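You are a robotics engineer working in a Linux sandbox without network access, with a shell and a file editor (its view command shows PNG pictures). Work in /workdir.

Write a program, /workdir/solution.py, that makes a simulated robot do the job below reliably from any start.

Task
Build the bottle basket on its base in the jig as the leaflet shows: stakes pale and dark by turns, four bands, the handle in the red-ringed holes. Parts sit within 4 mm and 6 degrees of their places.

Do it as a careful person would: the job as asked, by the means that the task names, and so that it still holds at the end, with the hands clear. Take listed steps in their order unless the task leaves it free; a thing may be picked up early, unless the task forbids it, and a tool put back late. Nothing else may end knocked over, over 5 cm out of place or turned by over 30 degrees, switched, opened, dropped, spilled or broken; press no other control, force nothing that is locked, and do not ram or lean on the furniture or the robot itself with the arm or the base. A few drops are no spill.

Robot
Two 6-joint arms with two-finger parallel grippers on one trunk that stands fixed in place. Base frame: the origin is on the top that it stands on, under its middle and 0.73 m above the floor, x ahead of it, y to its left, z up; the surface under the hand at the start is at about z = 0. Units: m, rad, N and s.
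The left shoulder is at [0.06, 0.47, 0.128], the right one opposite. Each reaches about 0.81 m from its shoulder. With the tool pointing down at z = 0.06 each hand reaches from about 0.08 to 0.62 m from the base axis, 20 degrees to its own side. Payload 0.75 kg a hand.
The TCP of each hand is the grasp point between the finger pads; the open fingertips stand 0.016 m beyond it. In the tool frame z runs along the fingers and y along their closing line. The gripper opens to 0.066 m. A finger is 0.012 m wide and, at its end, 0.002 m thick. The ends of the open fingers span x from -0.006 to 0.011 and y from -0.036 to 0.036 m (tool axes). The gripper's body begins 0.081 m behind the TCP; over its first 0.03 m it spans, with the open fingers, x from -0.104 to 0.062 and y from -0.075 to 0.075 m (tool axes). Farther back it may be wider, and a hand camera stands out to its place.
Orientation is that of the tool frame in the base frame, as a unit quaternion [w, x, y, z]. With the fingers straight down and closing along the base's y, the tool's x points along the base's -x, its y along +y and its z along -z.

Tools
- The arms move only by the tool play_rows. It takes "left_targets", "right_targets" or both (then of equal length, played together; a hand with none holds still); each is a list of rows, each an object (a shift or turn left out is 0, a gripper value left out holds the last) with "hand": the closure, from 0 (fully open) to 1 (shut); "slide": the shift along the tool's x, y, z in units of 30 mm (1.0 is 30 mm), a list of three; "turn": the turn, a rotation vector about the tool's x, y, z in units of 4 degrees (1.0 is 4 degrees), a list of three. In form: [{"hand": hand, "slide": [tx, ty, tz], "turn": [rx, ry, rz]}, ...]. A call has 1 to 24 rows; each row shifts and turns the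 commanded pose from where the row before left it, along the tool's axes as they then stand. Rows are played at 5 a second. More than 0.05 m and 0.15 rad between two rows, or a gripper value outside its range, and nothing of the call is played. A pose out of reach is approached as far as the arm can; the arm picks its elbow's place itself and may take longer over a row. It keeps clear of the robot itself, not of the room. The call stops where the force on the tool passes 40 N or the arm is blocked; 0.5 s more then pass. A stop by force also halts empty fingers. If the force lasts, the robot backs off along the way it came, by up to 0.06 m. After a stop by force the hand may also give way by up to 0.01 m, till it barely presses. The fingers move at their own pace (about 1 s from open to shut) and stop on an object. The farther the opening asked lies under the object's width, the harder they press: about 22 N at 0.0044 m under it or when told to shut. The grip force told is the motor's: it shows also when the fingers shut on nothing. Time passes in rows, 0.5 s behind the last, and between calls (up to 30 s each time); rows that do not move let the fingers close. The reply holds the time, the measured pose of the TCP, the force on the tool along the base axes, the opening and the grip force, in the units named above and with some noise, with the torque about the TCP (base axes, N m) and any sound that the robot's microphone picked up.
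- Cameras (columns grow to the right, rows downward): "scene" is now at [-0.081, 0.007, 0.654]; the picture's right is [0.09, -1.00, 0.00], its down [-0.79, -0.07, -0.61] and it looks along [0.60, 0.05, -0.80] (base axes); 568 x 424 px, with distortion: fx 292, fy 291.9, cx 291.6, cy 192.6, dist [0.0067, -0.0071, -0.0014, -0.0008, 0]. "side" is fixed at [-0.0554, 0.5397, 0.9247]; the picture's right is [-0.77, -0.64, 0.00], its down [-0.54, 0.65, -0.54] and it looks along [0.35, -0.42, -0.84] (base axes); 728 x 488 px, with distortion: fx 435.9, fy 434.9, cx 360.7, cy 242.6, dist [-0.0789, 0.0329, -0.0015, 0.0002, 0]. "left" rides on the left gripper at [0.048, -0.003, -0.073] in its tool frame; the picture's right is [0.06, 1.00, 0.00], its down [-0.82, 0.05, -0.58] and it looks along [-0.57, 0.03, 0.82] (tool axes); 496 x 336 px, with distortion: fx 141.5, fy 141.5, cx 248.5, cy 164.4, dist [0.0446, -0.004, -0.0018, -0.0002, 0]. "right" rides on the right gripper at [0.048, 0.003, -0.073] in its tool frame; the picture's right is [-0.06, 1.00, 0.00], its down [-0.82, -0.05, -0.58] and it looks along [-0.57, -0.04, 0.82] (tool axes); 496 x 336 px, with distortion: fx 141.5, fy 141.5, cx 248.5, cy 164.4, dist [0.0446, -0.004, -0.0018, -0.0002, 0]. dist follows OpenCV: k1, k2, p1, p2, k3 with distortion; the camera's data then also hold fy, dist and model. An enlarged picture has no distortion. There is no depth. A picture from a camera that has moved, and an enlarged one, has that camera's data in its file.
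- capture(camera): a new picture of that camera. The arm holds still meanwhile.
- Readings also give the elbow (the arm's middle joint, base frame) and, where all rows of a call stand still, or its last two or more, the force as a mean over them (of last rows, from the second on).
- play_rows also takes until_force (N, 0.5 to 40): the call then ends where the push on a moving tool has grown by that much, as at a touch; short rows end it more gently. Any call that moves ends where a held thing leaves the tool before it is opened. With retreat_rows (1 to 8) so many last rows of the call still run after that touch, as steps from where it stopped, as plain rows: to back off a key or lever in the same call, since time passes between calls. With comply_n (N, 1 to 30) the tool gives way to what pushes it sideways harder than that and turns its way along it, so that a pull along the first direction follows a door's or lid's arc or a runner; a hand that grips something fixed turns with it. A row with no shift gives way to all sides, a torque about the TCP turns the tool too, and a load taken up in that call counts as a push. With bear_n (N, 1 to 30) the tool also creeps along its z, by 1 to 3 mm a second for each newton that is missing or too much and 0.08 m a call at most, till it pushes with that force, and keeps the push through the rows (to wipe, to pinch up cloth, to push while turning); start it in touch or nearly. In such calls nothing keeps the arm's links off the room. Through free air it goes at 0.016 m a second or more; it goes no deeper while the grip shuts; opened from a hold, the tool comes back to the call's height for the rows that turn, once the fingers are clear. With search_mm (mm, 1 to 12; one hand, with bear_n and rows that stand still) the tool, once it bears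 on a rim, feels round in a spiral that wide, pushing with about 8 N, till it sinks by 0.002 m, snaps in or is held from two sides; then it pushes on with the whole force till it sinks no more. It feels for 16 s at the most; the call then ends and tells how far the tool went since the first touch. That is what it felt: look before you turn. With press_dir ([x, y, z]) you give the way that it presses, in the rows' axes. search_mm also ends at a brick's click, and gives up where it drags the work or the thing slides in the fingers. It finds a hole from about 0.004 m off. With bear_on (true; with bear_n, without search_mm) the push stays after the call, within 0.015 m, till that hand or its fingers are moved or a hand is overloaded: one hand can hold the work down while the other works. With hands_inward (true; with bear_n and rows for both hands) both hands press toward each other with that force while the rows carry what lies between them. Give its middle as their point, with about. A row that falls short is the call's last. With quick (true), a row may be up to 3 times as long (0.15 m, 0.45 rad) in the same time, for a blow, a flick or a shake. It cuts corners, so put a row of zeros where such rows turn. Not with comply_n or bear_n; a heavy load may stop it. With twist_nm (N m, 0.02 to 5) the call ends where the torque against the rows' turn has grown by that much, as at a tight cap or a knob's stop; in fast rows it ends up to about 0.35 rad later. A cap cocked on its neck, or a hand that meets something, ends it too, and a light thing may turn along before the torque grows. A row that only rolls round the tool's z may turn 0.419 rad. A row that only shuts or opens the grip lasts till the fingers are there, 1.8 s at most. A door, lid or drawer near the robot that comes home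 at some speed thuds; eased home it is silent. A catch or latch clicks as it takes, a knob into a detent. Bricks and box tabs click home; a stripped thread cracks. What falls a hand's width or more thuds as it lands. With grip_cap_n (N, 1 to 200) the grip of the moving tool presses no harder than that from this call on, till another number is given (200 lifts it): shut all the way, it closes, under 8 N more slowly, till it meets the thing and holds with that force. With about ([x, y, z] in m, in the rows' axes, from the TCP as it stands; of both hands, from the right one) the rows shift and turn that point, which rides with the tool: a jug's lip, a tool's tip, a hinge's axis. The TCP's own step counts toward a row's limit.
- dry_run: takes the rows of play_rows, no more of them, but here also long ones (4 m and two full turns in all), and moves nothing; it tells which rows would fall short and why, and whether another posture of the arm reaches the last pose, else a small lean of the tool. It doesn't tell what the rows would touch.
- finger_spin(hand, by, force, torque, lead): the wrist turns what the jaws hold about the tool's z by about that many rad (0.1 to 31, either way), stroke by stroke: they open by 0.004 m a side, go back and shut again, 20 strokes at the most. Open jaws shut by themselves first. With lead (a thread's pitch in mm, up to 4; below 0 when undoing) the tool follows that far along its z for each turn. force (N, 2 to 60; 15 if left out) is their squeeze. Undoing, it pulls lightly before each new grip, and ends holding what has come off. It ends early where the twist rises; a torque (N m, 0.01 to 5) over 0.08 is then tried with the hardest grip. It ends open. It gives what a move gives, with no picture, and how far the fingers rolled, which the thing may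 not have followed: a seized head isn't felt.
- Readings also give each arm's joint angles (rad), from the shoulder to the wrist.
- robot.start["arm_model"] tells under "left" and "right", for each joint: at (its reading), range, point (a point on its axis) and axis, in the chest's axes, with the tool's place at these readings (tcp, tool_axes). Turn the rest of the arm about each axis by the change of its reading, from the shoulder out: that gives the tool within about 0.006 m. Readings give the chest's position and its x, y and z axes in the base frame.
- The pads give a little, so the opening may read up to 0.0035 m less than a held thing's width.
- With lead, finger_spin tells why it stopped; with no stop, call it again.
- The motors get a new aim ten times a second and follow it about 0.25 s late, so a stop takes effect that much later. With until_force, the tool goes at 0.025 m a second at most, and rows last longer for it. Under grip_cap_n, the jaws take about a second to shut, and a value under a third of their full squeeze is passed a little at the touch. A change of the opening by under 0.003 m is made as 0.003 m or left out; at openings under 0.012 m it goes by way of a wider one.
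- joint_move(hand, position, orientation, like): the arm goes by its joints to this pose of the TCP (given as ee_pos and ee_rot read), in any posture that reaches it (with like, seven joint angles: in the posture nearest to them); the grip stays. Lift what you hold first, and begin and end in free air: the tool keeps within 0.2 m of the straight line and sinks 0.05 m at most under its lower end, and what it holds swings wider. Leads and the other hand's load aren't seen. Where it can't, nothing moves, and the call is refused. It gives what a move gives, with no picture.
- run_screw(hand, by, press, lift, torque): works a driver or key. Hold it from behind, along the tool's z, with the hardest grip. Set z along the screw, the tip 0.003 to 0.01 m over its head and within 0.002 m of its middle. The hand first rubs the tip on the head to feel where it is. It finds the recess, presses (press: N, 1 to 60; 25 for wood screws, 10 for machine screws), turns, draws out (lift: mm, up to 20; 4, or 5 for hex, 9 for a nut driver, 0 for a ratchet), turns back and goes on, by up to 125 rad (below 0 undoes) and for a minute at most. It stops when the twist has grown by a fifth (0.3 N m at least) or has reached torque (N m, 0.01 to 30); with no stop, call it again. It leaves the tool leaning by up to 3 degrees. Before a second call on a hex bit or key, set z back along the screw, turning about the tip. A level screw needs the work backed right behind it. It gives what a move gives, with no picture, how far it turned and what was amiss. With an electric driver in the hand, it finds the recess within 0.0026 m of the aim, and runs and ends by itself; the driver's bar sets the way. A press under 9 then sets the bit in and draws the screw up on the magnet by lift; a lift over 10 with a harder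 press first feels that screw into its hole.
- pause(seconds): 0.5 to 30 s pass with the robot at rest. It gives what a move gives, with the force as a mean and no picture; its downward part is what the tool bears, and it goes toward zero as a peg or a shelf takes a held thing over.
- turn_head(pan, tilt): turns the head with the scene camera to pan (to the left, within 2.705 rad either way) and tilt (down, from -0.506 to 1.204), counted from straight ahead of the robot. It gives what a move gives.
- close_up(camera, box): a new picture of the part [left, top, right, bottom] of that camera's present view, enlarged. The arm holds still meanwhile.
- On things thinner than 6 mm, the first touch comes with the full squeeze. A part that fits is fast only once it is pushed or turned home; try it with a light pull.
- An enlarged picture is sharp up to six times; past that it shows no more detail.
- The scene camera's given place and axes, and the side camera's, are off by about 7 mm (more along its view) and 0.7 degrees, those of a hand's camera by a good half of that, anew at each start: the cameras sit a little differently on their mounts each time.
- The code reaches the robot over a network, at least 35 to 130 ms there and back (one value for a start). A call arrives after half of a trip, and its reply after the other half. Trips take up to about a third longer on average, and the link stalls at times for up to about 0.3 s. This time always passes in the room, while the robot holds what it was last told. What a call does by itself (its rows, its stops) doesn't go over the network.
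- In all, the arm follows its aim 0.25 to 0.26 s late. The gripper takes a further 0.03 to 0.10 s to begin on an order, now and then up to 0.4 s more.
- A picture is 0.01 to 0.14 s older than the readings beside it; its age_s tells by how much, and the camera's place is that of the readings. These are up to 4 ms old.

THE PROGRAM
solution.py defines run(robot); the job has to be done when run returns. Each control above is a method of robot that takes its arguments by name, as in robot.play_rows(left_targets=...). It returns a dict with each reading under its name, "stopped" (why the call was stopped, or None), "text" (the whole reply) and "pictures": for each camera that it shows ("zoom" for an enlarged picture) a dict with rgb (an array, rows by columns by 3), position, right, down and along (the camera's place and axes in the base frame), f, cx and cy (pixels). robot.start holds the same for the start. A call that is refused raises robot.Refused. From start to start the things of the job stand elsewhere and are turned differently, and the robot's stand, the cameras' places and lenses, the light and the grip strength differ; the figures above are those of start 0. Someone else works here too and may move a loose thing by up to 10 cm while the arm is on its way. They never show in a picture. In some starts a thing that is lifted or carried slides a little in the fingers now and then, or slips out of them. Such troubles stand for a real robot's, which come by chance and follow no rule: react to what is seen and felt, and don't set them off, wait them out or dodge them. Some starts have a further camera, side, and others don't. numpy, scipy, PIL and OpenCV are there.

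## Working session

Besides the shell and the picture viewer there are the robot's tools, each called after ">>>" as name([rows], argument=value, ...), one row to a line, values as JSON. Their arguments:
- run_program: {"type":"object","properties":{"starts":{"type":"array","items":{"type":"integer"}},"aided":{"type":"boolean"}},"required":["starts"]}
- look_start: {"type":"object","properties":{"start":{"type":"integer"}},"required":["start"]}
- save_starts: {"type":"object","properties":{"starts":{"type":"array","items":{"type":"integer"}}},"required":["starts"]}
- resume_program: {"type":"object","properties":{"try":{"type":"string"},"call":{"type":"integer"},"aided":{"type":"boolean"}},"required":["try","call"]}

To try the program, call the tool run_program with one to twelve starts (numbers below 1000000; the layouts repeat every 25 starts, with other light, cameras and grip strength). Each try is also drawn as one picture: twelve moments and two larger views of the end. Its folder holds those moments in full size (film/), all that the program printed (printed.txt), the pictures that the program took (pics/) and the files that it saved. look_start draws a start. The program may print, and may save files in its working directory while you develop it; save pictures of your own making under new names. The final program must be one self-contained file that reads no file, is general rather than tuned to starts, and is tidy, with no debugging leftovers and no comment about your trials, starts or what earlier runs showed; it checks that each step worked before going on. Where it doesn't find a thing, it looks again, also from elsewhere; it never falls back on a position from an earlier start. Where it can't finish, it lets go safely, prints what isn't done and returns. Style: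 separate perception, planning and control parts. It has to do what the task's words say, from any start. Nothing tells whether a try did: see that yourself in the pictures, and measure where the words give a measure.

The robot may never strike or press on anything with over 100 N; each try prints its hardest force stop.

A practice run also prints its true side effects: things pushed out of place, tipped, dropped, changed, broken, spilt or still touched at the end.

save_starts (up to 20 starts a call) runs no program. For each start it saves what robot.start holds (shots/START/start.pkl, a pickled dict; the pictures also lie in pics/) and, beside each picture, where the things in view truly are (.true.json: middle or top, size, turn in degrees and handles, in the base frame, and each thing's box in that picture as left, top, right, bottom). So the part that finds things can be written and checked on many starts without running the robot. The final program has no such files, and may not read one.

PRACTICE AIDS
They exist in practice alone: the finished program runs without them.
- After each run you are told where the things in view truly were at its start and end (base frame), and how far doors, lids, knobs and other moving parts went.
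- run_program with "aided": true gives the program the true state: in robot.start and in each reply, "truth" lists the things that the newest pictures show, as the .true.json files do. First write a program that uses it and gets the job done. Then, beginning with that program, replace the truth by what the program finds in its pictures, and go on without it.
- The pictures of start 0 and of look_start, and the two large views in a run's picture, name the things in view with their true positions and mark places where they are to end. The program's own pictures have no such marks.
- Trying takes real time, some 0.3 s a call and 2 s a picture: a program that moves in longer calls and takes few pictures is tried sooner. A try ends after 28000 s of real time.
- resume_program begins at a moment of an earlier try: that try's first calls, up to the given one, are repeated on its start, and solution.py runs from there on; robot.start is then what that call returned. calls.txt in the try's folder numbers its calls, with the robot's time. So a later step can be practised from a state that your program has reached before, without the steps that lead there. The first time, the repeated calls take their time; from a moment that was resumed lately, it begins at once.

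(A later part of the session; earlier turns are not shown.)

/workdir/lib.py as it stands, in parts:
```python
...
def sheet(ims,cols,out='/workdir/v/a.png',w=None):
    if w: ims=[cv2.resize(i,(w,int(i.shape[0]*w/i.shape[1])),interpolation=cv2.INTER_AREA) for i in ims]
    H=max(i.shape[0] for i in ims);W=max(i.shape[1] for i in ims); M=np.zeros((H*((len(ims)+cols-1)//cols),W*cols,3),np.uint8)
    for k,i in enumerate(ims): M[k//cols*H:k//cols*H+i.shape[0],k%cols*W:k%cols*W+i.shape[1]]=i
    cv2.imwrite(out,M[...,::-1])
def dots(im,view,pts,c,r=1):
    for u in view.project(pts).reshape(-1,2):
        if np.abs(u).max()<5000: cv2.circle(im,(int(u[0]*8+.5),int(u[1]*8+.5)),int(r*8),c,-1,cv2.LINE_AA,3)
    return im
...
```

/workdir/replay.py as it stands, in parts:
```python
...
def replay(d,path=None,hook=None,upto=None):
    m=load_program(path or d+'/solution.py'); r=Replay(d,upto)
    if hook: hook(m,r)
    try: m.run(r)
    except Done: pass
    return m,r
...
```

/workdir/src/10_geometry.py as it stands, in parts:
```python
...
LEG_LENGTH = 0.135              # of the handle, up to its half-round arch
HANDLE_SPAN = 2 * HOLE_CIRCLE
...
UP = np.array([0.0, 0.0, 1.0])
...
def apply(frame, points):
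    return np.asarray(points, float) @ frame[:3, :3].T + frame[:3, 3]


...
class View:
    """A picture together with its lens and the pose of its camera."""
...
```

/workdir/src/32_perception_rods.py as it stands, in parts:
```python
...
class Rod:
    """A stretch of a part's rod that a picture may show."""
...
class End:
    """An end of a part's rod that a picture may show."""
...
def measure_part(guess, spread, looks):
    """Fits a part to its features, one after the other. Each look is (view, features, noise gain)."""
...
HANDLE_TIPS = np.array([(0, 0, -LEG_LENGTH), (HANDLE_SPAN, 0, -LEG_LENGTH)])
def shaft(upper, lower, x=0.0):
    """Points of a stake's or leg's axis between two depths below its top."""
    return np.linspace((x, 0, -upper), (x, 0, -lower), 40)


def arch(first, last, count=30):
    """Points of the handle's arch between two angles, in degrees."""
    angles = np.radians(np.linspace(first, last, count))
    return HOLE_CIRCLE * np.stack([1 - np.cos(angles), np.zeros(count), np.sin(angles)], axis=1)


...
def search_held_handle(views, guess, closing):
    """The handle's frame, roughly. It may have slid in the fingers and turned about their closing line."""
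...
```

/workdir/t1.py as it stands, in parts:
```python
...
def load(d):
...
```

```bash
cd /workdir && cat src/32_perception_rods.py src/34_perception_bands.py
```

```text
# ======================================================================================
# Perception: rods (stakes and the handle's legs)
# ======================================================================================

CLEAR = 0.3                     # the least score of an edge that is believed


@dataclass
class Sighting:
    """A point of a part, given in the part's frame, was seen to lie on a plane."""
    point: np.ndarray
    through: np.ndarray
    normal: np.ndarray
    noise: float


def fit_part(guess, spread, sightings):
    """The pose near the guess that best explains the sightings, and the misfit in sigmas."""
    def errors(x):
        frame = guess @ small_pose(x)
        return np.r_[x / spread, [(apply(frame, s.point) - s.through) @ s.normal / s.noise
                                  for s in sightings]]
    fit = least_squares(errors, np.zeros(6), x_scale=0.001)
    return guess @ small_pose(fit.x), float(np.linalg.norm(fit.fun))


def slopes(view, grid, axis, step):
    """The change of log colour per millimetre along one axis of a grid of points."""
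    image = np.log(view.colours(grid) + 12)
    return ndimage.gaussian_filter1d(image, 0.00025 / step, axis=axis, order=1) * 0.001 / step


def edge_score(slope):
    """From 0 for no edge towards 1 for a strong one."""
    strength = np.linalg.norm(slope, axis=-1)
    return strength / (strength + 0.2)


def ticks_within(reach, step):
    return np.arange(-round(reach / step), round(reach / step) + 1) * step


def sight_rod(view, frame, line, slack, step=0.0001):
    """Traces a rod along points of its axis, whose two ends may each be off by their slack.

    Returns the sightings of these ends and how clearly both flanks showed, from 0 to 1.
    """
    points = apply(frame, line)
    across = unit(np.cross(np.gradient(points, axis=0), points - view.eye))
    shown = view.shows(points, margin=3)
    if shown.mean() < 0.35:
        return [], 0.0
    shares = np.linspace(0, 1, len(line))[shown]
    offsets = ticks_within(max(slack) + STAKE_RADIUS + 0.001, step)
    strip = points[shown, None] + offsets[:, None] * across[shown, None]
    edges = edge_score(slopes(view, strip, 1, step))
    width = round(STAKE_RADIUS / step)
    one, other = np.roll(edges, width, axis=1), np.roll(edges, -width, axis=1)
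    flanks = (one + other + 2 * np.minimum(one, other)) / 4 - 0.5 * edges - 0.5 * greenness(view.colours(strip))
    first, last = np.meshgrid(*[ticks_within(s, step) for s in slack], indexing="ij")
    columns = np.round((first[..., None] + shares * (last - first)[..., None] - offsets[0]) / step)
    score = flanks[np.arange(len(shares)), columns.astype(int)].mean(-1)
    best = np.unravel_index(score.argmax(), score.shape)
    seen = points + np.linspace(first[best], last[best], len(line))[:, None] * across
    normals = unit(np.cross(np.gradient(seen, axis=0), seen - view.eye))
    return [Sighting(line[k], view.eye, normals[k], 0.0002) for k in (0, -1)], float(score[best])


def end_outline(sine):
    """Points and normals round a rod's tapered end, whose axis meets the view at this sine."""
    cosine = np.sqrt(max(1 - sine * sine, 0.01))
    angles = np.linspace(-np.pi / 2, np.pi / 2, 61)
    normals = np.stack([np.cos(angles), np.sin(angles)], axis=1)
    ellipse = unit(normals * (cosine, 1)) * (cosine, 1)
    rings = np.array([(STAKE_RADIUS - TAPER_WIDTH) * ellipse, STAKE_RADIUS * ellipse - (TAPER_LENGTH * sine, 0)])
    points = rings[(rings * normals).sum(-1).argmax(0), np.arange(len(angles))]
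    points = np.vstack([points[0] - (0.002, 0), points, points[-1] - (0.002, 0)])
    lengths = np.r_[0, np.cumsum(np.linalg.norm(np.diff(points, axis=0), axis=1) + 1e-9)]
    stations = np.linspace(0, lengths[-1], 33)
    points = np.stack([np.interp(stations, lengths, column) for column in points.T], axis=1)
    return points, unit(np.gradient(points, axis=0))[:, ::-1] * (1, -1)


def sight_end(view, frame, end, outward, slack, step=0.0001):
    """Finds a rod's end, which may be off by its slack along and across the rod.

    Returns its sightings and how clearly it showed.
    """
    centre, axis = apply(frame, end), frame[:3, :3] @ outward
    ray = unit(centre - view.eye)
    across = unit(np.cross(axis, ray))
    along = np.cross(ray, across)
    lengths, widths = ticks_within(slack[0] + 0.012, step), ticks_within(slack[1] + STAKE_RADIUS + 0.001, step)
    grid = centre + lengths[:, None, None] * along + widths[:, None] * across
    lengthwise, crosswise = slopes(view, grid, 0, step), slopes(view, grid, 1, step)
    shifts = np.array(list(itertools.product(*[ticks_within(s, step) for s in slack])))

    tint = redness(view.colours(grid))

    def cells(points):
        found = np.round((shifts[:, None] + points - (lengths[0], widths[0])) / step).astype(int)
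        return found[..., 0], found[..., 1]

    def edges_at(points, normals):
        where = cells(points)
        return edge_score(lengthwise[where] * normals[:, :1] + crosswise[where] * normals[:, 1:])

    inside = np.stack([np.arange(-0.011, -0.004, 0.0003), np.zeros(24)], axis=1)
    taper = np.array(list(itertools.product(np.linspace(-0.003, 0, 5), (-0.001, 0, 0.001))))
    score = edges_at(*end_outline(axis @ along)).mean(1) \
        - 0.5 * edges_at(inside, np.tile([1.0, 0.0], (len(inside), 1))).max(1) \
        - np.clip(np.abs(tint[cells(taper)] - tint[cells(inside[:8])].mean(1, keepdims=True)) - 0.08, 0, 0.3).mean(1) \
        - 0.04 * (shifts[:, 0] / slack[0]) ** 2
    places = centre + shifts @ np.array([along, across])
    score[~view.shows(places + 0.002 * along)] = 0.0
    seen = unit(places[score.argmax()] - view.eye)
    return [Sighting(end, view.eye, unit(np.cross(seen, way)), 0.0003) for way in (along, across)], float(score.max())


@dataclass
class Rod:
    """A stretch of a part's rod that a picture may show."""
    line: np.ndarray
    slack: tuple

    def sight(self, view, frame):
        return sight_rod(view, frame, self.line, self.slack)


@dataclass
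class End:
    """An end of a part's rod that a picture may show."""
    point: np.ndarray
    outward: np.ndarray
    slack: tuple

    def sight(self, view, frame):
        return sight_end(view, frame, self.point, self.outward, self.slack)


@dataclass
class Measurement:
    frame: np.ndarray
    scores: np.ndarray          # how clearly each feature showed
    misfit: float               # in sigmas

    def shows(self, features=slice(None)):
        return bool((self.scores[features] > CLEAR).all() and self.misfit < 7)


def measure_part(guess, spread, looks):
    """Fits a part to its features, one after the other. Each look is (view, features, noise gain)."""
    frame, misfit, sightings, scores = guess, 0.0, [], []
    for view, features, gain in looks:
        for feature in features:
            seen, score = feature.sight(view, frame)
            scores.append(score)
            if score > CLEAR:
                sightings += [Sighting(s.point, s.through, s.normal, gain * s.noise) for s in seen]
                frame, misfit = fit_part(guess, np.asarray(spread), sightings)
    return Measurement(frame, np.array(scores), misfit)


# A stake's frame lies in its top. The handle's lies in the top of one leg, with x towards the other.
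TOP = np.zeros(3)
TIP = -STAKE_LENGTH * UP
CROWN = np.array([HOLE_CIRCLE, 0, HOLE_CIRCLE])
HANDLE_TIPS = np.array([(0, 0, -LEG_LENGTH), (HANDLE_SPAN, 0, -LEG_LENGTH)])


def shaft(upper, lower, x=0.0):
    """Points of a stake's or leg's axis between two depths below its top."""
    return np.linspace((x, 0, -upper), (x, 0, -lower), 40)


def arch(first, last, count=30):
    """Points of the handle's arch between two angles, in degrees."""
    angles = np.radians(np.linspace(first, last, count))
    return HOLE_CIRCLE * np.stack([1 - np.cos(angles), np.zeros(count), np.sin(angles)], axis=1)


def standing_handle(foot, other_foot):
    """The frame of the handle in its block."""
    return pose(at_height(foot, RACK_FLOOR + LEG_LENGTH), turn(bearing(other_foot - foot) * UP))


SHADES = {
    "dark": lambda colours: -np.log(colours.sum(-1) + 30),
    "pale": lambda colours: 3 * np.log(colours[..., 0] + 30) - 2 * np.log(colours[..., 2] + 30),
    "handle": redness,
}
UPRIGHT_HEIGHTS = {             # from and to which height a rod shows, and where it must not
    "dark": (0.032, 0.128, (0.006, 0.016, 0.139, 0.148)),
    "pale": (0.050, 0.128, (0.139, 0.148)),
    "handle": (0.040, 0.130, (0.015, 0.026)),
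}
UPRIGHT_PATTERNS = {
    "dark": np.array([(x, y, 0) for x in (-0.5, 0.5) for y in (-1, 0, 1)]) * (*RACK_PITCH, 0),
    "pale": np.array([(x, y, 0) for x in (-0.5, 0.5) for y in (-1.5, -0.5, 0.5, 1.5)]) * (*RACK_PITCH, 0),
    "handle": np.array([(0, -HOLE_CIRCLE, 0), (0, HOLE_CIRCLE, 0)]),
}


def ridge_score(view, points, along, shade):
    """From 0 to 1, how much these points look like the middle of a rod that runs along these ways."""
    aside = 1.8 * STAKE_RADIUS * unit(np.cross(along, points - view.eye))
    middle, left, right = (SHADES[shade](view.colours(points + k * aside)) for k in (0, -1, 1))
    return np.clip((middle - np.maximum(left, right)) / 0.25, 0, 1) * view.shows(points)


def search_held_handle(views, guess, closing):
    """The handle's frame, roughly. It may have slid in the fingers and turned about their closing line."""
    line = np.vstack([arch(60, 180, 16), shaft(0.005, 0.13, HANDLE_SPAN)[::2]])
    tries = np.array(list(itertools.product(ticks_within(0.4, 0.015), ticks_within(0.3, 0.025),
                                            ticks_within(0.015, 0.003))))
    tilts = Rotation.from_rotvec(np.outer(tries[:, 0], closing @ guess[:3, :3]))
    turns = (tilts * Rotation.from_rotvec(np.outer(tries[:, 1], UP))).as_matrix()
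    points = apply(guess, (line + tries[:, 2, None, None] * UP) @ turns.transpose(0, 2, 1))
    score = sum(ridge_score(view, points, np.gradient(points, axis=1), "handle").mean(1) for view in views)
    best = (score - 0.1 * np.linalg.norm(tries / np.abs(tries).max(0), axis=1)).argmax()
    return guess @ pose(rotation=turns[best]) @ pose(tries[best, 2] * UP)


def upright_score(view, grid, shade, heights):
    """For each place of a level grid, how much it looks as if a rod of this shade stood there."""
    return sum(ridge_score(view, at_height(grid, z), UP, shade) for z in heights) / len(heights)


def upright_map(view, grid, shade):
    """For each place of a level grid, how much it looks like the foot of a rod in a wooden holder."""
    step = grid[1, 0, 0] - grid[0, 0, 0]
    low, high, beyond = UPRIGHT_HEIGHTS[shade]
    score = upright_score(view, grid, shade, np.linspace(low, high, 9)) \
        - 0.4 * upright_score(view, grid, shade, beyond)
    on_wood = redness(view.colours(at_height(grid, RACK_TOP))) > np.median(redness(view.colours(grid))) + 0.2
    score += 0.3 * mean_around(on_wood, 0, 0.012 / step)
    return ndimage.uniform_filter(ndimage.maximum_filter(score, size=2 if step > 0.002 else 3), size=3)


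def match_uprights(view, shade, feet, reach, step, angles):
    """Rods that stand like these feet, shifted by up to the reach and turned by one of the angles.

    Returns their feet and a score.
    """
    centre = level(feet.mean(0))
    pattern = level(feet) - centre
    grid = level_grid(centre, reach + np.linalg.norm(pattern, axis=1).max(), step)
    score, within = upright_map(view, grid, shade), np.abs(grid - centre).max(-1) <= reach
    best = (-np.inf, None)
    for angle in angles:
        offsets = pattern @ turn(angle * UP).T
        total = within * sum(ndimage.shift(score, -np.round(offset[:2] / step), order=0) for offset in offsets)
        peak = np.unravel_index(total.argmax(), total.shape)
        if total[peak] > best[0]:
            best = (total[peak], grid[peak] + offsets)
    return best[1], best[0] / len(pattern)


def find_uprights(view, shade, centre, reach, step):
    """The feet of the stakes in a full rack, or of the handle in its block, and a score."""
    return match_uprights(view, shade, centre + UPRIGHT_PATTERNS[shade], reach, step,
                          np.radians(np.arange(-90, 90, 3)))


def find_stake_top(view, hole, shade, wood, step=0.00015):
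    """Where the top of a stake is that stands loosely in this hole, and how clearly it showed."""
    centre = at_height(hole, STAKE_TOP)
    ray = unit(centre - view.eye)
    across = unit(np.cross(UP, ray))
    along = np.cross(ray, across)
    lengths, widths = ticks_within(0.028, step), ticks_within(0.014, step)
    grid = centre + lengths[:, None, None] * along + widths[:, None] * across
    lengthwise, crosswise = slopes(view, grid, 0, step), slopes(view, grid, 1, step)
    colours = view.colours(grid)
    brightness = np.log((colours[..., 1] + 10) / (wood[1] + 10)) * (1 if shade == "pale" else -1)
    likeness = np.clip(brightness / 0.2, -1, 1) - 2 * greenness(colours)
    leans = level_grid((0, 0, 0), 0.009, 0.0003).reshape(-1, 3)
    leans = leans[np.linalg.norm(leans, axis=1) < 0.009]

    def cells(points):
        shares = 1 + points[:, 0] / (UP @ along) / STAKE_LENGTH
        rows = points[:, 0] + np.outer(leans @ along, shares) - lengths[0]
        columns = points[:, 1] + np.outer(leans @ across, shares) - widths[0]
        return np.round(rows / step).astype(int), np.round(columns / step).astype(int)

    def edges_at(points, normals):
        where = cells(points)
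        return edge_score(lengthwise[where] * normals[:, :1] + crosswise[where] * normals[:, 1:]).mean(1)

    shaft = np.linspace(-0.010, -0.004, 8)
    flanks = np.array([(a, side * STAKE_RADIUS) for a in shaft for side in (-1, 1)])
    inside = np.array([(a, side * 0.002) for a in (*shaft, -0.003, -0.002) for side in (-1, 0, 1)])
    score = 0.6 * edges_at(*end_outline(UP @ along)) \
        + 0.4 * edges_at(flanks, np.tile([0.0, 1.0], (len(flanks), 1))) \
        - 0.3 * edges_at(inside[:-6], np.tile([1.0, 0.0], (len(inside) - 6, 1))) \
        + 0.3 * (likeness[cells(inside)].mean(1) - 1)
    return centre + leans[score.argmax()], float(score.max())


# ======================================================================================
# Perception: bands
# ======================================================================================
# A band's frame lies in the middle of its lower rim.

def band_wall(count=48, z=BAND_HEIGHT / 2):
    return circle(z * UP, BAND_RADIUS, count)


def band_candidates(view, centre, reach=0.7, step=0.003):
    """Places where a ring of a band's size stands out from the table within and around it."""
    grid = level_grid(at_height(centre, BAND_HEIGHT / 2), reach, step)
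    colours = np.log(view.colours(grid) + 20)
    image = np.dstack([0.5 * colours.mean(-1), 2 * (colours[..., 0] - colours[..., 1])])
    image = cv2.GaussianBlur(image, (0, 0), 0.7) * view.shows(grid)[..., None]

    def ring(radius):
        return np.array([np.roll(image, -np.round(offset[:2] / step).astype(int), axis=(0, 1))
                         for offset in circle((0, 0, 0), radius, 24)])

    wall, inside, outside = (ring(BAND_RADIUS + by) for by in (0, -0.022, 0.022))
    contrast = np.minimum(np.linalg.norm(wall - inside, axis=-1), np.linalg.norm(wall - outside, axis=-1))
    score = np.clip(contrast / 0.35, 0, 1).mean(0) - np.linalg.norm(inside - inside.mean(0), axis=-1).mean(0)
    return [(at_height(grid[p], 0.0), float(score[p])) for p in best_peaks(score, 8, int(0.06 / step))]


def band_colour(view, frame):
    """Tells black, striped and red bands apart, by their wall against the ground within."""
    wall = view.colours(apply(frame, band_wall(240))[None])[0]
    ground = np.median(view.colours(apply(frame, circle((0, 0, 0), 0.035))[None])[0], axis=0)
    if np.median(redness(wall)) > 0.42:
        return "red"
    return "striped" if np.percentile(wall[:, 0], 85) > 0.85 * ground[1] else "black"


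def wall_profiles(view, frame, offsets, blockers):
    """Across a band's wall, at places all round it: how well both its edges fit each offset.

    Returns those places in the band's frame, the directions of the offsets, and the scores.
    """
    places = band_wall()
    points = apply(frame, places)
    seen = view.shows(points, margin=6)
    if len(blockers):
        seen &= segment_distance(blockers, view.eye + 0.04 * unit(points - view.eye), points).min(0) > 0.006
    if not seen.any():
        return np.zeros((0, 3)), np.zeros((0, 3)), np.zeros((0, len(offsets)))
    places, points = places[seen], points[seen]
    outward, up = unit(level(places)) @ frame[:3, :3].T, frame[:3, 2]
    tangent = np.cross(up, outward)
    across = unit(np.cross(tangent, points - view.eye))
    half = np.abs(across @ up) * (BAND_HEIGHT - BAND_WALL) / 2 + BAND_WALL / 2
    along = np.linspace(-0.004, 0.004, 9)[:, None, None, None]
    middle = points[:, None] + offsets[:, None] * across[:, None] + along * tangent[:, None] \
        - along ** 2 / (2 * BAND_RADIUS) * outward[:, None]
    step = offsets[1] - offsets[0]
    one, other = (edge_score(slopes(view, middle + (side * half[:, None] * across)[:, None], 2, step).mean(0))
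                  for side in (-1, 1))
    return places, across, (one + other + np.minimum(one, other)) / 3


def fit_band(views, guess, pivot, spread, blockers=()):
    """The pose of a band near the guess, and how clearly its wall showed, from 0 to 1.

    The spread tells how far it may be shifted and turned about the pivot, in its own frame.
    """
    offsets, random = ticks_within(0.02, 0.0002), np.random.default_rng(0)
    frame, total, score, spread = guess, np.zeros(6), 0.0, np.asarray(spread)
    for reach, blurs in ((1.3, (0.002, 0.0015, 0.001, 0.0007, 0.0004)), (0.15, (0.0005, 0.0003, 0.0002))):
        found = [wall_profiles(view, frame, offsets, blockers) for view in views]
        places, across, profiles = (np.concatenate(part) for part in zip(*found))
        if len(places) < 10:
            return guess, 0.0
        across = across @ frame[:3, :3]
        effect = np.hstack([across, np.cross(places - pivot, across)])
        mean, covariance = np.zeros(6), np.diag((reach * spread) ** 2)
        for blur in blurs:
            tries = random.multivariate_normal(mean, covariance, 3000)
            columns = np.clip(np.round((tries @ effect.T - offsets[0]) / 0.0002), 0, len(offsets) - 1)
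            smooth = ndimage.gaussian_filter1d(profiles, blur / 0.0002, axis=1)
            scores = smooth[np.arange(len(places)), columns.astype(int)].mean(1)
            best = np.argsort(0.001 * (((total + tries) / spread) ** 2).sum(1) - scores)[:60]
            mean, covariance, score = tries[best].mean(0), 2 * np.cov(tries[best].T), scores[best].mean()
        total += mean
        frame = guess @ pose(pivot) @ small_pose(total) @ pose(-pivot)
    return frame, float(score)
```

```bash
cd /workdir && cat src/30_perception_base.py; cat lib.py ed.py pk.py replay.py; cat q8.py q9.py
```

```text
# ======================================================================================
# Perception: the base and its holes
# ======================================================================================

@dataclass
class Base:
    centre: np.ndarray
    angle: float                # of hole 0, a red-ringed one

    @property
    def holes(self):
        return circle(at_height(self.centre, HOLE_PLANE), HOLE_CIRCLE, HOLE_COUNT, self.angle)

    @property
    def outline(self):
        return circle(at_height(self.centre, BASE_TOP), BASE_RADIUS + 0.008)


def disc_kernel(inner, outer):
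    ticks = np.arange(-int(outer), int(outer) + 1)
    radius = np.hypot(*np.meshgrid(ticks, ticks))
    kernel = ((radius >= inner) & (radius <= outer)).astype(np.float32)
    return kernel / kernel.sum()


def mean_around(image, inner, outer):
    return cv2.filter2D(image.astype(np.float32), -1, disc_kernel(inner, outer))


def redness(colours):
    return np.log((colours[..., 0] + 8) / (colours[..., 1] + 8))


def greenness(colours):
    """From 0 for wood and bands to 1 for the table."""
    return np.clip((-0.05 - redness(colours)) / 0.1, 0, 1)


def table_corners(view):
    """The least and the greatest coordinates of the table's top."""
    grid = level_grid((0.35, 0, 0), 0.9, 0.01)
    table = grid[ndimage.binary_opening((greenness(view.colours(grid)) > 0.5) & view.shows(grid), iterations=2)]
    return table.min(0, initial=0.0), table.max(0, initial=0.0)


def best_peaks(score, count, apart):
    """The indices of the highest local maxima of an array."""
    peaks = np.argwhere(score == ndimage.maximum_filter(score, size=apart))
    return [tuple(p) for p in peaks[np.argsort(-score[tuple(peaks.T)])[:count]]]


def base_candidates(view, step=0.004):
    """Places on the table that look like the brown disc on its paler jig, best first."""
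    grid = level_grid([0.3, 0.0, BASE_TOP], 0.5, step)
    red = redness(view.colours(grid)) * view.shows(grid)
    radius = BASE_RADIUS / step
    score = mean_around(np.minimum(red, 0.6), 0, 0.85 * radius) \
        - 0.5 * mean_around(np.clip(red, 0, 0.6), 1.15 * radius, 1.3 * radius)
    return [grid[p] for p in best_peaks(score, 3, int(radius))]


def match_hole_ring(view, centre, angles, step=0.001):
    """Searches the base's plane for the ring of holes. Returns its holes as seen, and a score."""
    grid = level_grid(at_height(centre, HOLE_PLANE), 0.11, step)
    colours = view.colours(grid)
    around = mean_around(colours[..., 0], 5.5, 7.5)
    dark = np.clip(1 - mean_around(colours[..., 0], 0, 2.8) / (around + 5), 0, 0.6) * view.shows(grid)
    dark = cv2.GaussianBlur(cv2.dilate(dark.astype(np.float32), np.ones((3, 3))), (0, 0), 1.2)
    red = redness(colours)
    ringed = np.clip(mean_around(red, 5, 7) - mean_around(red, 9, 12), 0, 0.3) * (dark > 0.2)
    ringed = cv2.dilate(ringed.astype(np.float32), np.ones((5, 5)))
    middle, reach = len(grid) // 2, 42
    best = (-1.0, None)
    for angle, scale in itertools.product(angles, (0.93, 0.965, 1.0, 1.035, 1.07)):
        offsets = circle((0, 0, 0), HOLE_CIRCLE * scale, HOLE_COUNT, angle)
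        windows = [np.s_[i - reach:i + reach + 1, j - reach:j + reach + 1]
                   for i, j in middle + np.round(offsets[:, :2] / step).astype(int)]
        score = sum(dark[w] for w in windows) + 3 * sum(ringed[windows[k]] for k in HANDLE_HOLES)
        i, j = np.unravel_index(score.argmax(), score.shape)
        if score[i, j] > best[0]:
            best = (score[i, j], grid[middle + i - reach, middle + j - reach] + offsets)
    return best[1], best[0] / HOLE_COUNT


def locate_hole(view, guess, tolerance, step=0.00025):
    """The centre of the round, dark bore near the guess, or None."""
    grid = level_grid(guess, HOLE_RADIUS + tolerance + 0.002, step)
    red = cv2.GaussianBlur(view.colours(grid)[..., 0], (0, 0), 1.0)
    wood, bore = np.percentile(red, 65), np.percentile(red, 4)
    if bore > 0.5 * wood:
        return None
    limit = 0.62 * bore + 0.38 * wood
    labels, count = ndimage.label(ndimage.binary_fill_holes(red < limit))
    for label in range(1, count + 1):
        blob = labels == label
        points = grid[blob]
        area = len(points) * step ** 2 / (np.pi * HOLE_RADIUS ** 2)
        if not 0.6 < area < 1.4 or not view.shows(points, margin=2).all():
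            continue
        centre = points.mean(0)
        roundness = np.linalg.norm(points - centre, axis=1).max() / (HOLE_RADIUS * np.sqrt(area))
        if roundness < 1.2 and np.linalg.norm(centre - guess) < tolerance:
            return centre
    return None


def locate_holes(view, holes, guesses, tolerance):
    """Those of the holes that show near their guesses, and where they show."""
    found = [(hole, locate_hole(view, guess, tolerance)) for hole, guess in zip(holes, guesses)]
    found = [(hole, seen) for hole, seen in found if seen is not None]
    return np.array([f[0] for f in found]).reshape(-1, 3), np.array([f[1] for f in found]).reshape(-1, 3)


def find_base(view, guess):
    """The base in an enlarged picture and the camera levelled by it, or None."""
    ring, score = match_hole_ring(view, guess, np.radians(np.arange(0, 180, 2.5)))
    if score < 0.3:
        return None
    base = Base(at_height(ring.mean(0), BASE_TOP), bearing(ring[0] - ring[8]))
    marks, seen = locate_holes(view, base.holes, ring, 0.005)
    if len(marks) < 12:
        return None
    return base, fit_fixed_camera(view, marks, seen)
import glob,pickle,json,time,sys,types,cv2,numpy as np
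_src=''.join(open(f).read() for f in sorted(glob.glob('/workdir/src/[1-5]*.py')))
exec(compile(_src,'src','exec'))
np.set_printoptions(precision=4,suppress=True,linewidth=160)
def mm(v): return '[' + ' '.join('%.1f' % (a * 1e3) for a in np.ravel(v)) + ']'
def shot(s): return pickle.load(open(f'/workdir/shots/{s}/start.pkl','rb'))
def sheet(ims,cols,out='/workdir/v/a.png',w=None):
    if w: ims=[cv2.resize(i,(w,int(i.shape[0]*w/i.shape[1])),interpolation=cv2.INTER_AREA) for i in ims]
    H=max(i.shape[0] for i in ims);W=max(i.shape[1] for i in ims); M=np.zeros((H*((len(ims)+cols-1)//cols),W*cols,3),np.uint8)
    for k,i in enumerate(ims): M[k//cols*H:k//cols*H+i.shape[0],k%cols*W:k%cols*W+i.shape[1]]=i
    cv2.imwrite(out,M[...,::-1])
def dots(im,view,pts,c,r=1):
    for u in view.project(pts).reshape(-1,2):
        if np.abs(u).max()<5000: cv2.circle(im,(int(u[0]*8+.5),int(u[1]*8+.5)),int(r*8),c,-1,cv2.LINE_AA,3)
    return im
def label(im,t): cv2.putText(im,t,(3,14),0,0.5,(255,0,255),1); return im
def load_run(d):
    """Returns the log, with pictures attached."""
    start,log=pickle.load(open(d+'/rec.pkl','rb'))
    files=sorted(glob.glob(d+'/pics/*.png'),key=lambda f:(int(f.split('/')[-1].split('_')[0]),f))
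    slots=[(i,c) for i,(n,a,r) in enumerate(log) for c in sorted(r.get('pictures',{}))]
    for (i,c),f in zip(slots,files[len(files)-len(slots):]): log[i][2]['pictures'][c]['rgb']=cv2.imread(f)[:,:,::-1].copy(); log[i][2]['pictures'][c]['file']=f
    return start,log
def arm_from(st,side):
    class L: readings=st['start']
    a=Arm(L,side); a.model.values,a.model.weight=st['arms'][side][:2]; return a
def hand_view(arm,log,i):
    j=i
    while 'left_ee_pos' not in log[j][2]: j-=1
    arm.link.readings=log[j][2]; arm.joints=arm.read_joints(); v=View(log[i][2]['pictures']['zoom'])
    arm.joints=arm.kinematics.solve(v.given@inverse(arm.model.camera_seat),arm.joints); return v.placed(arm.pose@arm.model.seat())
def sub(f,a,b,n=1):
    f=f if '/' in f or f.endswith('.py') else __import__('glob').glob('/workdir/src/%s*'%f)[0]
    s=open(f).read(); assert s.count(a)>=1,(f,a); open(f,'w').write(s.replace(a,b) if n==0 else s.replace(a,b,n))
def between(f,a,b,new):
    f=f if '/' in f or f.endswith('.py') else __import__('glob').glob('/workdir/src/%s*'%f)[0]
    s=open(f).read(); i=s.index(a); j=s.index(b,i+1) if b else len(s); open(f,'w').write(s[:i]+new+s[j:])
# python3 pk.py run lo hi [cols] [w] : pictures taken in calls lo..hi (several ranges allowed: run:lo:hi ...)
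import sys
from lib import *
ims=[]
for a in sys.argv[3:]:
    d,lo,hi=a.split(':'); start,log=load_run('runs/'+d)
    for i in range(int(lo),min(int(hi)+1,len(log))):
        if log[i][0] in('close_up','capture'):
            for c,p in log[i][2].get('pictures',{}).items(): ims.append(label(p['rgb'].copy(),'%s %d'%(d[-7:],i)))
print(len(ims)); sheet(ims,int(sys.argv[1]),w=int(sys.argv[2]))
import pickle,glob,cv2,sys,numpy as np
class Refused(Exception): pass
class Done(BaseException): pass
class Replay:
    replaying=True; Refused=Refused
    def __init__(s,d,upto=None):
        s.start,s.all=pickle.load(open(d+'/rec.pkl','rb')); s.log=[]; s.upto=upto or len(s.all)
        s.files=[f for f in sorted(glob.glob(d+'/pics/*.png'),key=lambda f:(int(f.split('/')[-1].split('_')[0]),f)) if not f.split('/')[-1].startswith('000')]
        s.index={}; k=0
        for i,(n,a,r) in enumerate(s.all):
            for c in sorted(r.get('pictures',{})): s.index[i,c]=s.files[k] if k<len(s.files) else None; k+=1
    def reply(s,i):
        n,a,r=s.all[i]; r=dict(r); r['pictures']={c:dict(p,rgb=cv2.imread(s.index[i,c])[:,:,::-1].copy()) for c,p in r.get('pictures',{}).items()}; return r
    def __getattr__(s,name):
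        def call(**k):
            i=len(s.log)
            if i>=s.upto: raise Done()
            if s.all[i][0]!=name: print('DIVERGED at',i,name,s.all[i][0]); raise Done()
            s.log.append(s.all[i])
            if 'refused' in s.all[i][2]: raise Refused(s.all[i][2]['refused'])
            return s.reply(i)
        return call
def load_program(path):
    g={'__name__':'sol'}; import types; m=types.ModuleType('sol'); sys.modules['sol']=m; exec(compile(open(path).read(),path,'exec'),m.__dict__); return m
def replay(d,path=None,hook=None,upto=None):
    m=load_program(path or d+'/solution.py'); r=Replay(d,upto)
    if hook: hook(m,r)
    try: m.run(r)
    except Done: pass
    return m,r
if __name__=='__main__': replay(sys.argv[1],sys.argv[2] if len(sys.argv)>2 else None)
import sys,io,contextlib
from replay import *
def one(d):
    out=[]
    def hook(m,r):
        om=m.measure_part; cur={}
        def mp(g,s,looks):
            if cur and len(looks)==2: out.append(dict(call=len(r.log),guess=g,closing=cur['arm'].pose[:3,1],views=[(l[0].picture,l[0].frame) for l in looks]))
            return om(g,s,looks)
        m.measure_part=mp
        oh=m.HandleWork.measure_held
        def mh(s,arm): cur['arm']=arm; return oh(s,arm)
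        m.HandleWork.measure_held=mh
    with contextlib.redirect_stdout(io.StringIO()): replay(d,hook=hook)
    pickle.dump(out,open('v/hh_%s.pkl'%d.split('/')[-1],'wb')); return len(out)
if __name__=='__main__':
    from multiprocessing import Pool
    print(Pool(2).map(one,sys.argv[1:]))
from lib import *
FAR = [Rod(arch(110, 175), (0.008, 0.008)), Rod(arch(60, 110), (0.005, 0.005))]
for f in sorted(glob.glob('v/hh_*.pkl')):
    for d in pickle.load(open(f,'rb')):
        far,near=[View(*v) for v in d['views']]; t=time.time(); g=search_held_handle([far,near],d['guess'],d['closing']); t=time.time()-t
        by_head = [*FAR, Rod(shaft(0, 0.1, HANDLE_SPAN), (0.004, 0.005))]
        by_hand = [Rod(shaft(0.022, 0.123), (0.003, 0.005)), Rod(shaft(0.08, 0.123, HANDLE_SPAN), (0.005, 0.005)),*[End(tip, -UP, (0.005, 0.0006)) for tip in HANDLE_TIPS]]
        s=measure_part(g, (0.0015, 0.0015, 0.002, 0.03, 0.04, 0.03), [(far, by_head, 5), (near, by_hand, 1)])
        print(f[10:-4],d['call'],'%.1f'%t,mm(apply(inverse(d['guess'])@g,HANDLE_TIPS[1])-HANDLE_TIPS[1]),mm(apply(inverse(d['guess'])@s.frame,HANDLE_TIPS)-HANDLE_TIPS),s.scores.round(2),'%.1f'%s.misfit)
```

```bash
cd /workdir && tail -8 runs/027_start10/notes.txt | cut -c1-900; python3 pk.py 3 560 027_start10:1004:1030
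```

```text
    seated [0.5 0.9 0.0] 0.59 ([0.356, 0.061, 0.086], 0) 
954 red 
tops 4[-3.6 -1.2]
nudge left [0.1 0.3 -0.7] 
tops
[('red', '[262.0 234.0]')] left lying [-0.6 0.6 1.4] 0.70 op 2.60 held [0.7 -1.5 2.3] [-0.53 0.59 1.28] 0.68 AGAIN held [0.7 -1.5 2.4] [-0.52 0.65 1.28] 0.67 held [0.1 0.3 -0.2] [-0.29 0.31 0.09] 0.62 held [4.5 3.7 -13.2] [8.58 -2.05 2.52] 0.59 let go [-0.8 -0.1 76.0] 
    seated [-1.1 0.8 0.0] 0.62 ([0.356, 0.061, 0.086], 0) 
1004 handle standing [8.8 0.2 -0.8] [0.69 0.68 0.66 0.54] 2.72 op 5.50 held [-1.4 0.1 1.9 -1.2 3.0 1.9 -1.2 6.7 2.2] [0.54 0.63 0.59 0.74 0.15 0.46 0.29] 2.06 AGAIN held [-1.7 0.3 1.5 -1.7 3.5 1.5 -1.7 6.0 1.6] [0.55 0.63 0.58 0.73 0.20 0.43 0.24] 2.00 AGAIN held [-1.5 0.6 2.3 -1.6 3.4 2.3 -1.6 6.2 2.3] [0.54 0.62 0.58 0.75 0.29 0.42 0.30] 2.14 AGAIN held [-1.2 0.6 2.2 -1.3 2.9 2.3 -1.3 6.1 2.2] [0.55 0.63 0.58 0.74 0.19 0.47 0.17] 1.97 AGAIN held [-0.8 0.2 3.1 0.1 2.0 3.1 -0.0 6.7 3.9] [0.54 0.63 0.57 0.74 0.17 0.44 0.17] 2.50 AGAIN 
10
```

View /workdir/v/a.png

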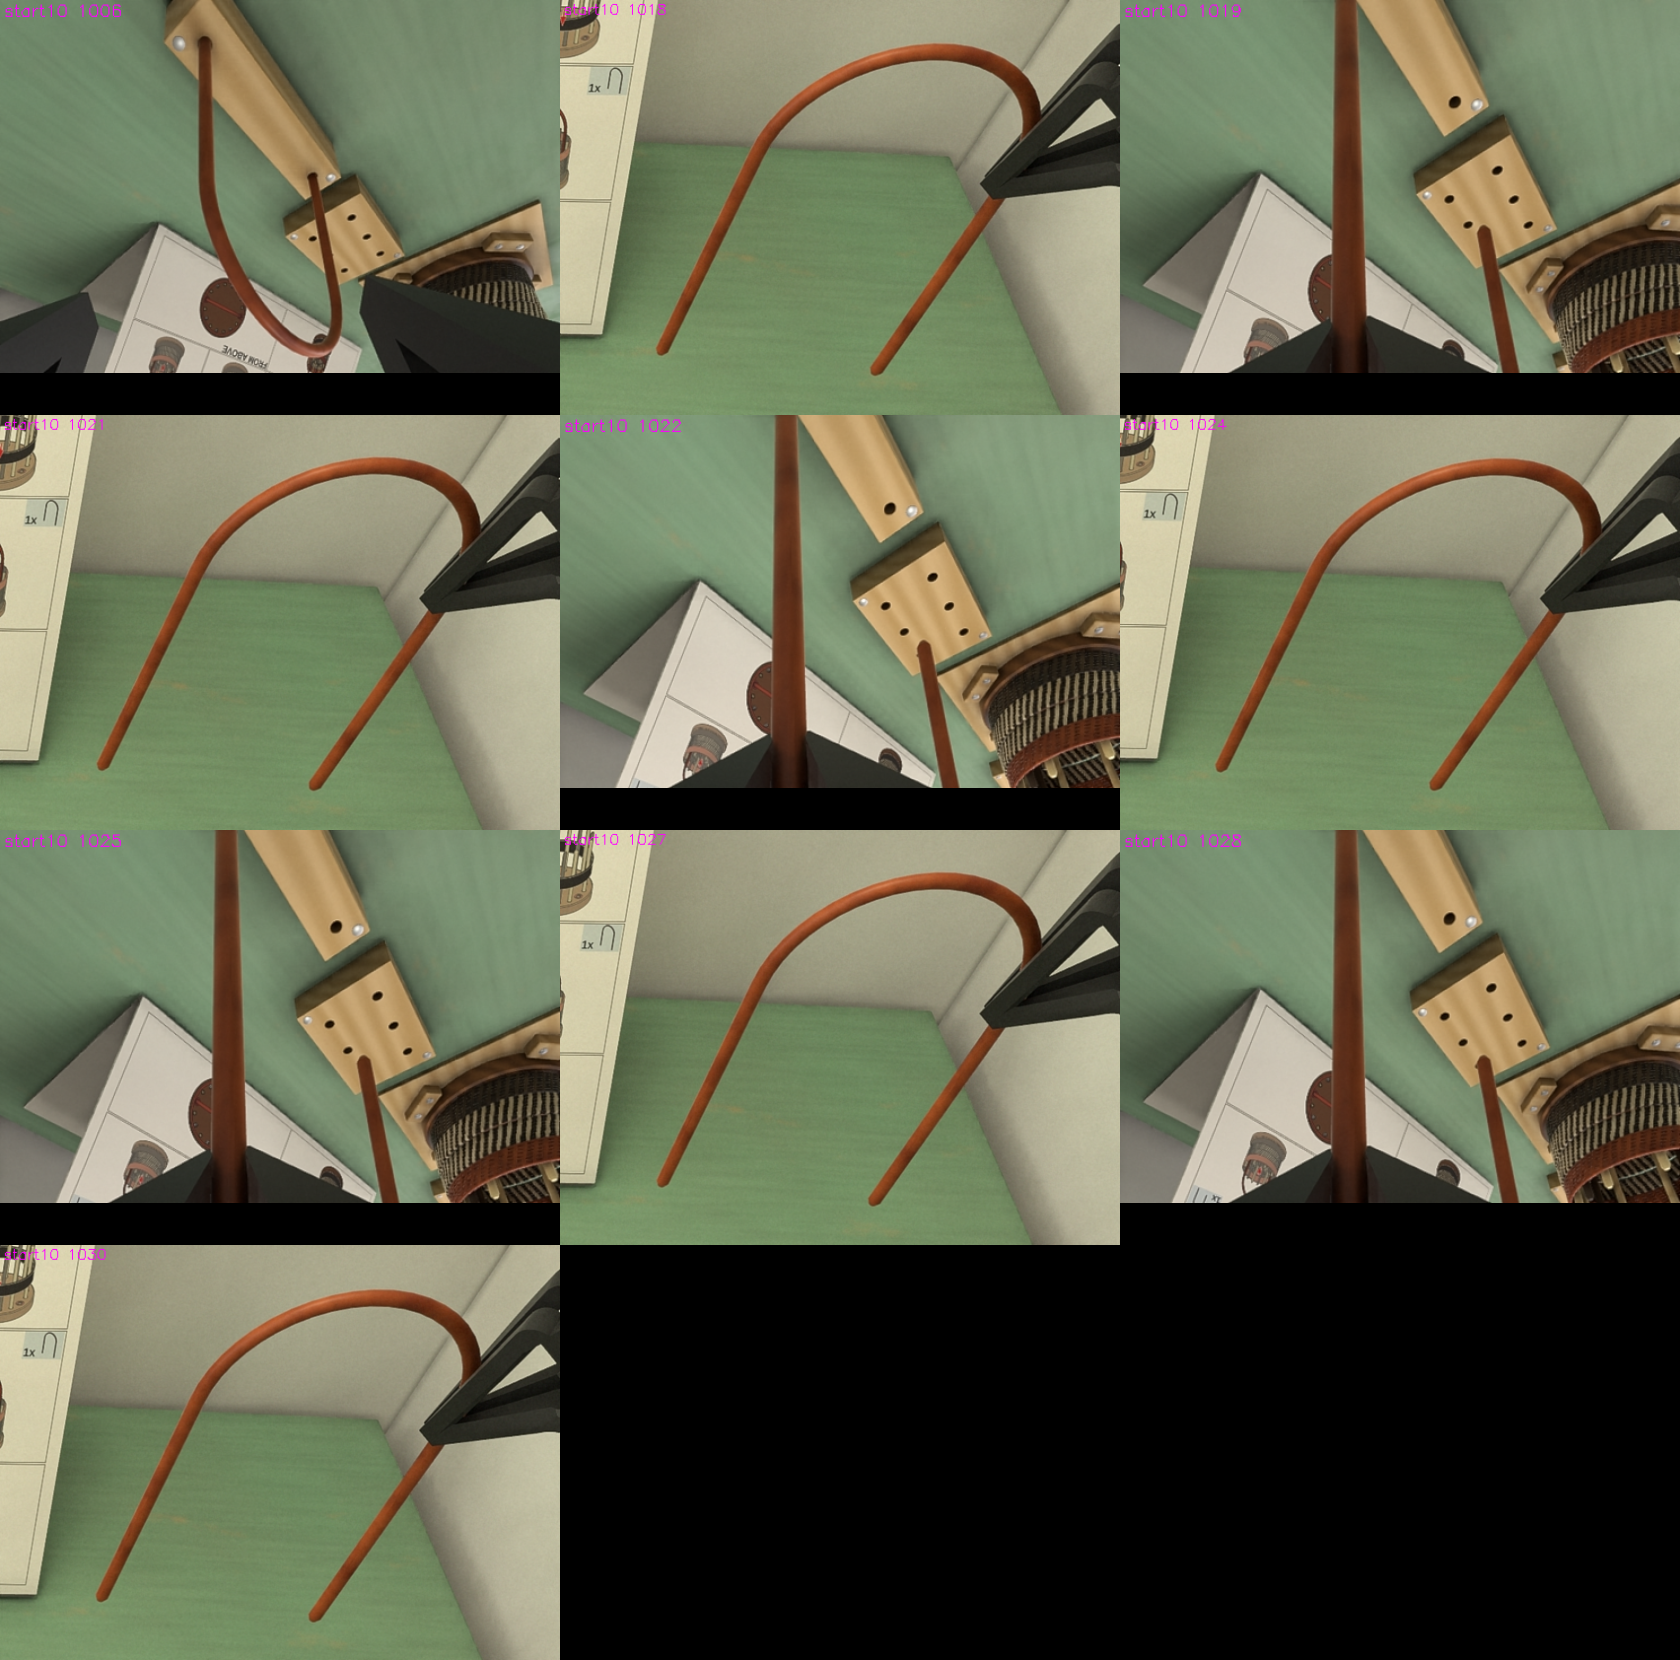

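```bash
cd /workdir && cat > q8.py <<'EOF'
import sys,io,contextlib
from replay import *
def one(d):
    out=[]
    def hook(m,r):
        om=m.search_held_handle
        def sh(views,g,closing):
            out.append(dict(call=len(r.log),guess=g,closing=closing,views=[(v.picture,v.frame) for v in views])); return om(views,g,closing)
        m.search_held_handle=sh
    with contextlib.redirect_stdout(io.StringIO()): replay(d,hook=hook)
    pickle.dump(out,open('v/hh_%s.pkl'%d.split('/')[-1],'wb')); return len(out)
if __name__=='__main__':
    from multiprocessing import Pool
    print(Pool(2).map(one,sys.argv[1:]))
EOF
time python3 q8.py runs/027_start10 runs/027_start7 runs/027_start8 runs/027_start2; ls v/hh_*; python3 q9.py | tail -40
```

```text
[5, 6, 3, 4]
v/hh_021_start10.pkl
v/hh_021_start2.pkl
v/hh_021_start7.pkl
v/hh_021_start9.pkl
v/hh_027_start10.pkl
v/hh_027_start2.pkl
v/hh_027_start7.pkl
v/hh_027_start8.pkl
tart10 1186 0.4 [-1.8 -20.2 0.0] [4.1 -4.5 -0.0 2.5 -23.0 4.8] [0.59 0.69 0.65 0.66 0.62 0.56 0.75] 2.2
tart10 1189 0.5 [-0.0 -21.3 -1.4] [4.3 -4.5 -0.3 2.7 -23.3 4.4] [0.57 0.6  0.66 0.7  0.6  0.55 0.78] 2.5
tart10 1192 0.4 [-0.0 -21.3 -1.4] [4.3 -4.6 -0.2 2.6 -23.5 4.7] [0.58 0.67 0.65 0.68 0.59 0.56 0.76] 2.4
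tart2 768 0.4 [-3.4 2.3 -2.8] [-1.2 3.6 -0.7 -1.3 1.4 0.6] [0.55 0.61 0.64 0.72 0.68 0.39 0.7 ] 4.3
tart2 771 0.5 [-5.1 3.5 -4.2] [-1.1 3.4 -1.0 -1.1 1.3 0.2] [0.56 0.61 0.63 0.69 0.68 0.35 0.65] 5.0
tart2 775 0.5 [-1.7 1.1 -1.4] [-2.9 1.4 2.2 -2.9 -0.5 0.6] [0.54 0.63 0.56 0.65 0.72 0.48 0.67] 2.6
tart2 778 0.4 [-5.1 0.3 -1.3] [-2.9 1.5 2.2 -2.9 -0.7 1.0] [0.54 0.58 0.57 0.64 0.68 0.52 0.7 ] 2.6
tart2 822 0.5 [1.7 -3.9 1.5] [-0.5 0.6 2.6 -0.5 -1.1 1.9] [0.52 0.63 0.56 0.65 0.7  0.49 0.67] 2.8
tart2 825 0.5 [-0.0 -2.9 0.0] [0.0 -0.1 1.0 0.0 -1.5 1.2] [0.55 0.6  0.57 0.67 0.71 0.49 0.72] 1.2
tart2 898 0.4 [1.7 -1.0 1.5] [-0.1 0.1 0.5 -0.1 -1.5 0.4] [0.52 0.63 0.58 0.66 0.71 0.44 0.67] 1.6
tart7 873 0.5 [-1.7 1.2 -1.4] [-0.2 2.6 -0.8 -0.3 0.1 1.6] [0.56 0.64 0.62 0.71 0.75 0.7  0.81] 3.6
tart7 876 0.5 [-1.7 1.2 -1.4] [0.0 2.4 -1.6 -0.0 -0.1 0.9] [0.58 0.64 0.62 0.71 0.76 0.71 0.78] 4.3
tart7 880 0.4 [-6.9 -1.4 -2.7] [-4.8 1.4 4.1 -5.1 -4.0 -1.0] [0.62 0.67 0.76 0.71 0.77 0.41 0.78] 3.5
tart7 883 0.4 [-3.7 -6.5 -3.0] [-4.2 1.2 2.3 -4.4 -4.2 -1.8] [0.59 0.63 0.75 0.7  0.77 0.41 0.79] 4.6
tart7 960 0.4 [-1.8 -20.2 0.0] [1.6 -2.0 2.3 -0.4 -23.2 5.8] [0.58 0.63 0.71 0.7  0.75 0.64 0.77] 2.9
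tart7 963 0.4 [-0.0 -21.2 1.6] [1.2 -1.7 3.2 -0.8 -23.1 6.3] [0.58 0.63 0.69 0.75 0.73 0.64 0.79] 2.9
tart7 966 0.4 [-0.6 -24.1 1.7] [1.1 -1.5 3.5 -1.0 -23.1 6.5] [0.6  0.64 0.69 0.72 0.73 0.64 0.75] 3.1
tart7 969 0.4 [-1.8 -20.2 0.0] [1.5 -2.0 2.3 -0.5 -23.4 5.9] [0.53 0.63 0.67 0.69 0.72 0.63 0.8 ] 3.0
tart7 972 0.4 [-0.0 -21.2 1.6] [1.3 -1.9 3.0 -0.8 -23.4 6.3] [0.58 0.65 0.7  0.69 0.72 0.63 0.76] 3.0
tart9 637 0.4 [-1.7 1.2 -1.4] [-0.5 2.9 -0.8 -0.6 0.8 1.0] [0.58 0.64 0.65 0.69 0.69 0.59 0.7 ] 2.7
tart9 640 0.4 [-1.7 1.2 -1.4] [-0.7 2.9 -0.9 -0.7 0.7 0.5] [0.58 0.64 0.65 0.68 0.69 0.59 0.67] 2.3
tart9 644 0.4 [-1.7 1.1 -1.4] [-0.8 0.3 1.3 -0.8 0.3 0.9] [0.56 0.65 0.73 0.66 0.69 0.43 0.64] 1.9
tart10 1020 0.4 [-3.4 2.3 -2.8] [-1.2 3.0 1.9 -1.2 6.7 2.2] [0.54 0.63 0.59 0.74 0.15 0.46 0.29] 2.1
tart10 1023 0.4 [-1.7 1.2 -1.4] [-1.7 3.5 1.5 -1.7 6.0 1.6] [0.55 0.63 0.58 0.73 0.2  0.43 0.24] 2.0
tart10 1026 0.5 [-1.7 1.2 -1.4] [-1.6 3.4 2.3 -1.6 6.2 2.3] [0.54 0.62 0.58 0.75 0.29 0.42 0.3 ] 2.1
tart10 1029 0.4 [-1.7 1.2 -1.4] [-1.3 2.9 2.3 -1.3 6.1 2.2] [0.55 0.63 0.58 0.74 0.19 0.47 0.17] 2.0
tart10 1032 0.5 [-1.7 1.2 -1.4] [0.1 2.0 3.1 -0.0 6.7 3.9] [0.54 0.63 0.57 0.74 0.17 0.44 0.17] 2.5
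tart2 802 0.4 [-1.7 1.2 -1.4] [1.2 1.4 -0.3 1.2 1.7 1.7] [0.54 0.64 0.64 0.67 0.69 0.59 0.68] 2.1
tart2 805 0.5 [-1.7 1.2 -1.4] [1.6 1.2 -0.9 1.5 1.7 1.4] [0.54 0.64 0.63 0.66 0.67 0.64 0.68] 2.0
tart2 809 0.4 [-1.7 1.1 -1.4] [-0.8 0.5 1.7 -0.8 0.5 0.6] [0.52 0.61 0.55 0.63 0.71 0.43 0.63] 2.0
tart2 812 0.4 [-0.0 2.9 3.0] [-0.0 0.4 0.4 -0.0 0.5 0.0] [0.53 0.57 0.56 0.65 0.72 0.45 0.68] 2.1
tart7 981 0.4 [1.6 1.7 -1.6] [2.5 0.2 -1.4 2.5 -0.4 2.1] [0.55 0.65 0.62 0.74 0.77 0.7  0.82] 2.8
tart7 984 0.4 [1.6 1.7 -1.6] [2.6 0.2 -1.6 2.5 -0.3 1.9] [0.56 0.63 0.61 0.75 0.75 0.75 0.74] 2.3
tart7 988 0.5 [-1.7 1.1 -1.4] [-1.1 0.7 2.0 -1.1 0.3 1.4] [0.62 0.67 0.72 0.67 0.76 0.61 0.77] 1.8
tart7 991 0.4 [-1.7 1.1 -1.4] [-0.8 0.8 1.5 -0.8 0.4 1.1] [0.59 0.61 0.74 0.7  0.75 0.65 0.73] 1.8
tart7 1055 0.4 [1.1 10.5 1.3] [-2.4 2.2 2.2 -3.0 14.3 0.8] [0.61 0.63 0.76 0.7  0.76 0.55 0.73] 2.1
tart7 1058 0.4 [1.1 10.5 1.3] [-2.2 2.4 2.1 -2.8 14.2 0.7] [0.59 0.62 0.75 0.73 0.78 0.63 0.73] 2.4
tart8 797 0.4 [1.7 -1.1 1.4] [3.1 -0.7 -0.1 3.1 -2.1 2.0] [0.54 0.65 0.59 0.66 0.76 0.61 0.79] 1.9
tart8 800 0.4 [1.7 -1.1 1.4] [3.0 -0.6 0.1 3.0 -2.1 2.2] [0.54 0.65 0.59 0.67 0.75 0.67 0.75] 1.8
tart8 804 0.4 [-1.7 1.1 -4.4] [0.2 -0.0 -0.8 0.2 0.2 -0.6] [0.52 0.65 0.7  0.71 0.79 0.61 0.75] 1.8
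real	1m44.792s
user	3m9.622s
sys	0m6.882s
```

```bash
cd /workdir && cat > q10.py <<'EOF'
from lib import *
FAR = [Rod(arch(110, 175), (0.008, 0.008)), Rod(arch(60, 110), (0.005, 0.005))]
OUT = np.vstack([shaft(0, LEG_LENGTH)[::2], shaft(0, LEG_LENGTH, HANDLE_SPAN)[::2], arch(0, 180, 25)])
ims=[]
for f,k in (('027_start10',0),('027_start8',0)):
    d=pickle.load(open('v/hh_%s.pkl'%f,'rb'))[k]
    far,near=[View(*v) for v in d['views']]; g=search_held_handle([far,near],d['guess'],d['closing'])
    by_head = [*FAR, Rod(shaft(0, 0.1, HANDLE_SPAN), (0.004, 0.005))]
    by_hand = [Rod(shaft(0.022, 0.123), (0.003, 0.005)), Rod(shaft(0.08, 0.123, HANDLE_SPAN), (0.005, 0.005)),*[End(tip, -UP, (0.005, 0.0006)) for tip in HANDLE_TIPS]]
    s=measure_part(g, (0.0015, 0.0015, 0.002, 0.03, 0.04, 0.03), [(far, by_head, 5), (near, by_hand, 1)])
    for v in (far,near):
        im=v.picture['rgb'].copy(); dots(im,v,apply(d['guess'],OUT),(0,0,255)); dots(im,v,apply(s.frame,OUT),(0,255,0)); ims.append(im)
sheet(ims,2,w=800)
EOF
python3 q10.py
```

```text
(no output)
```

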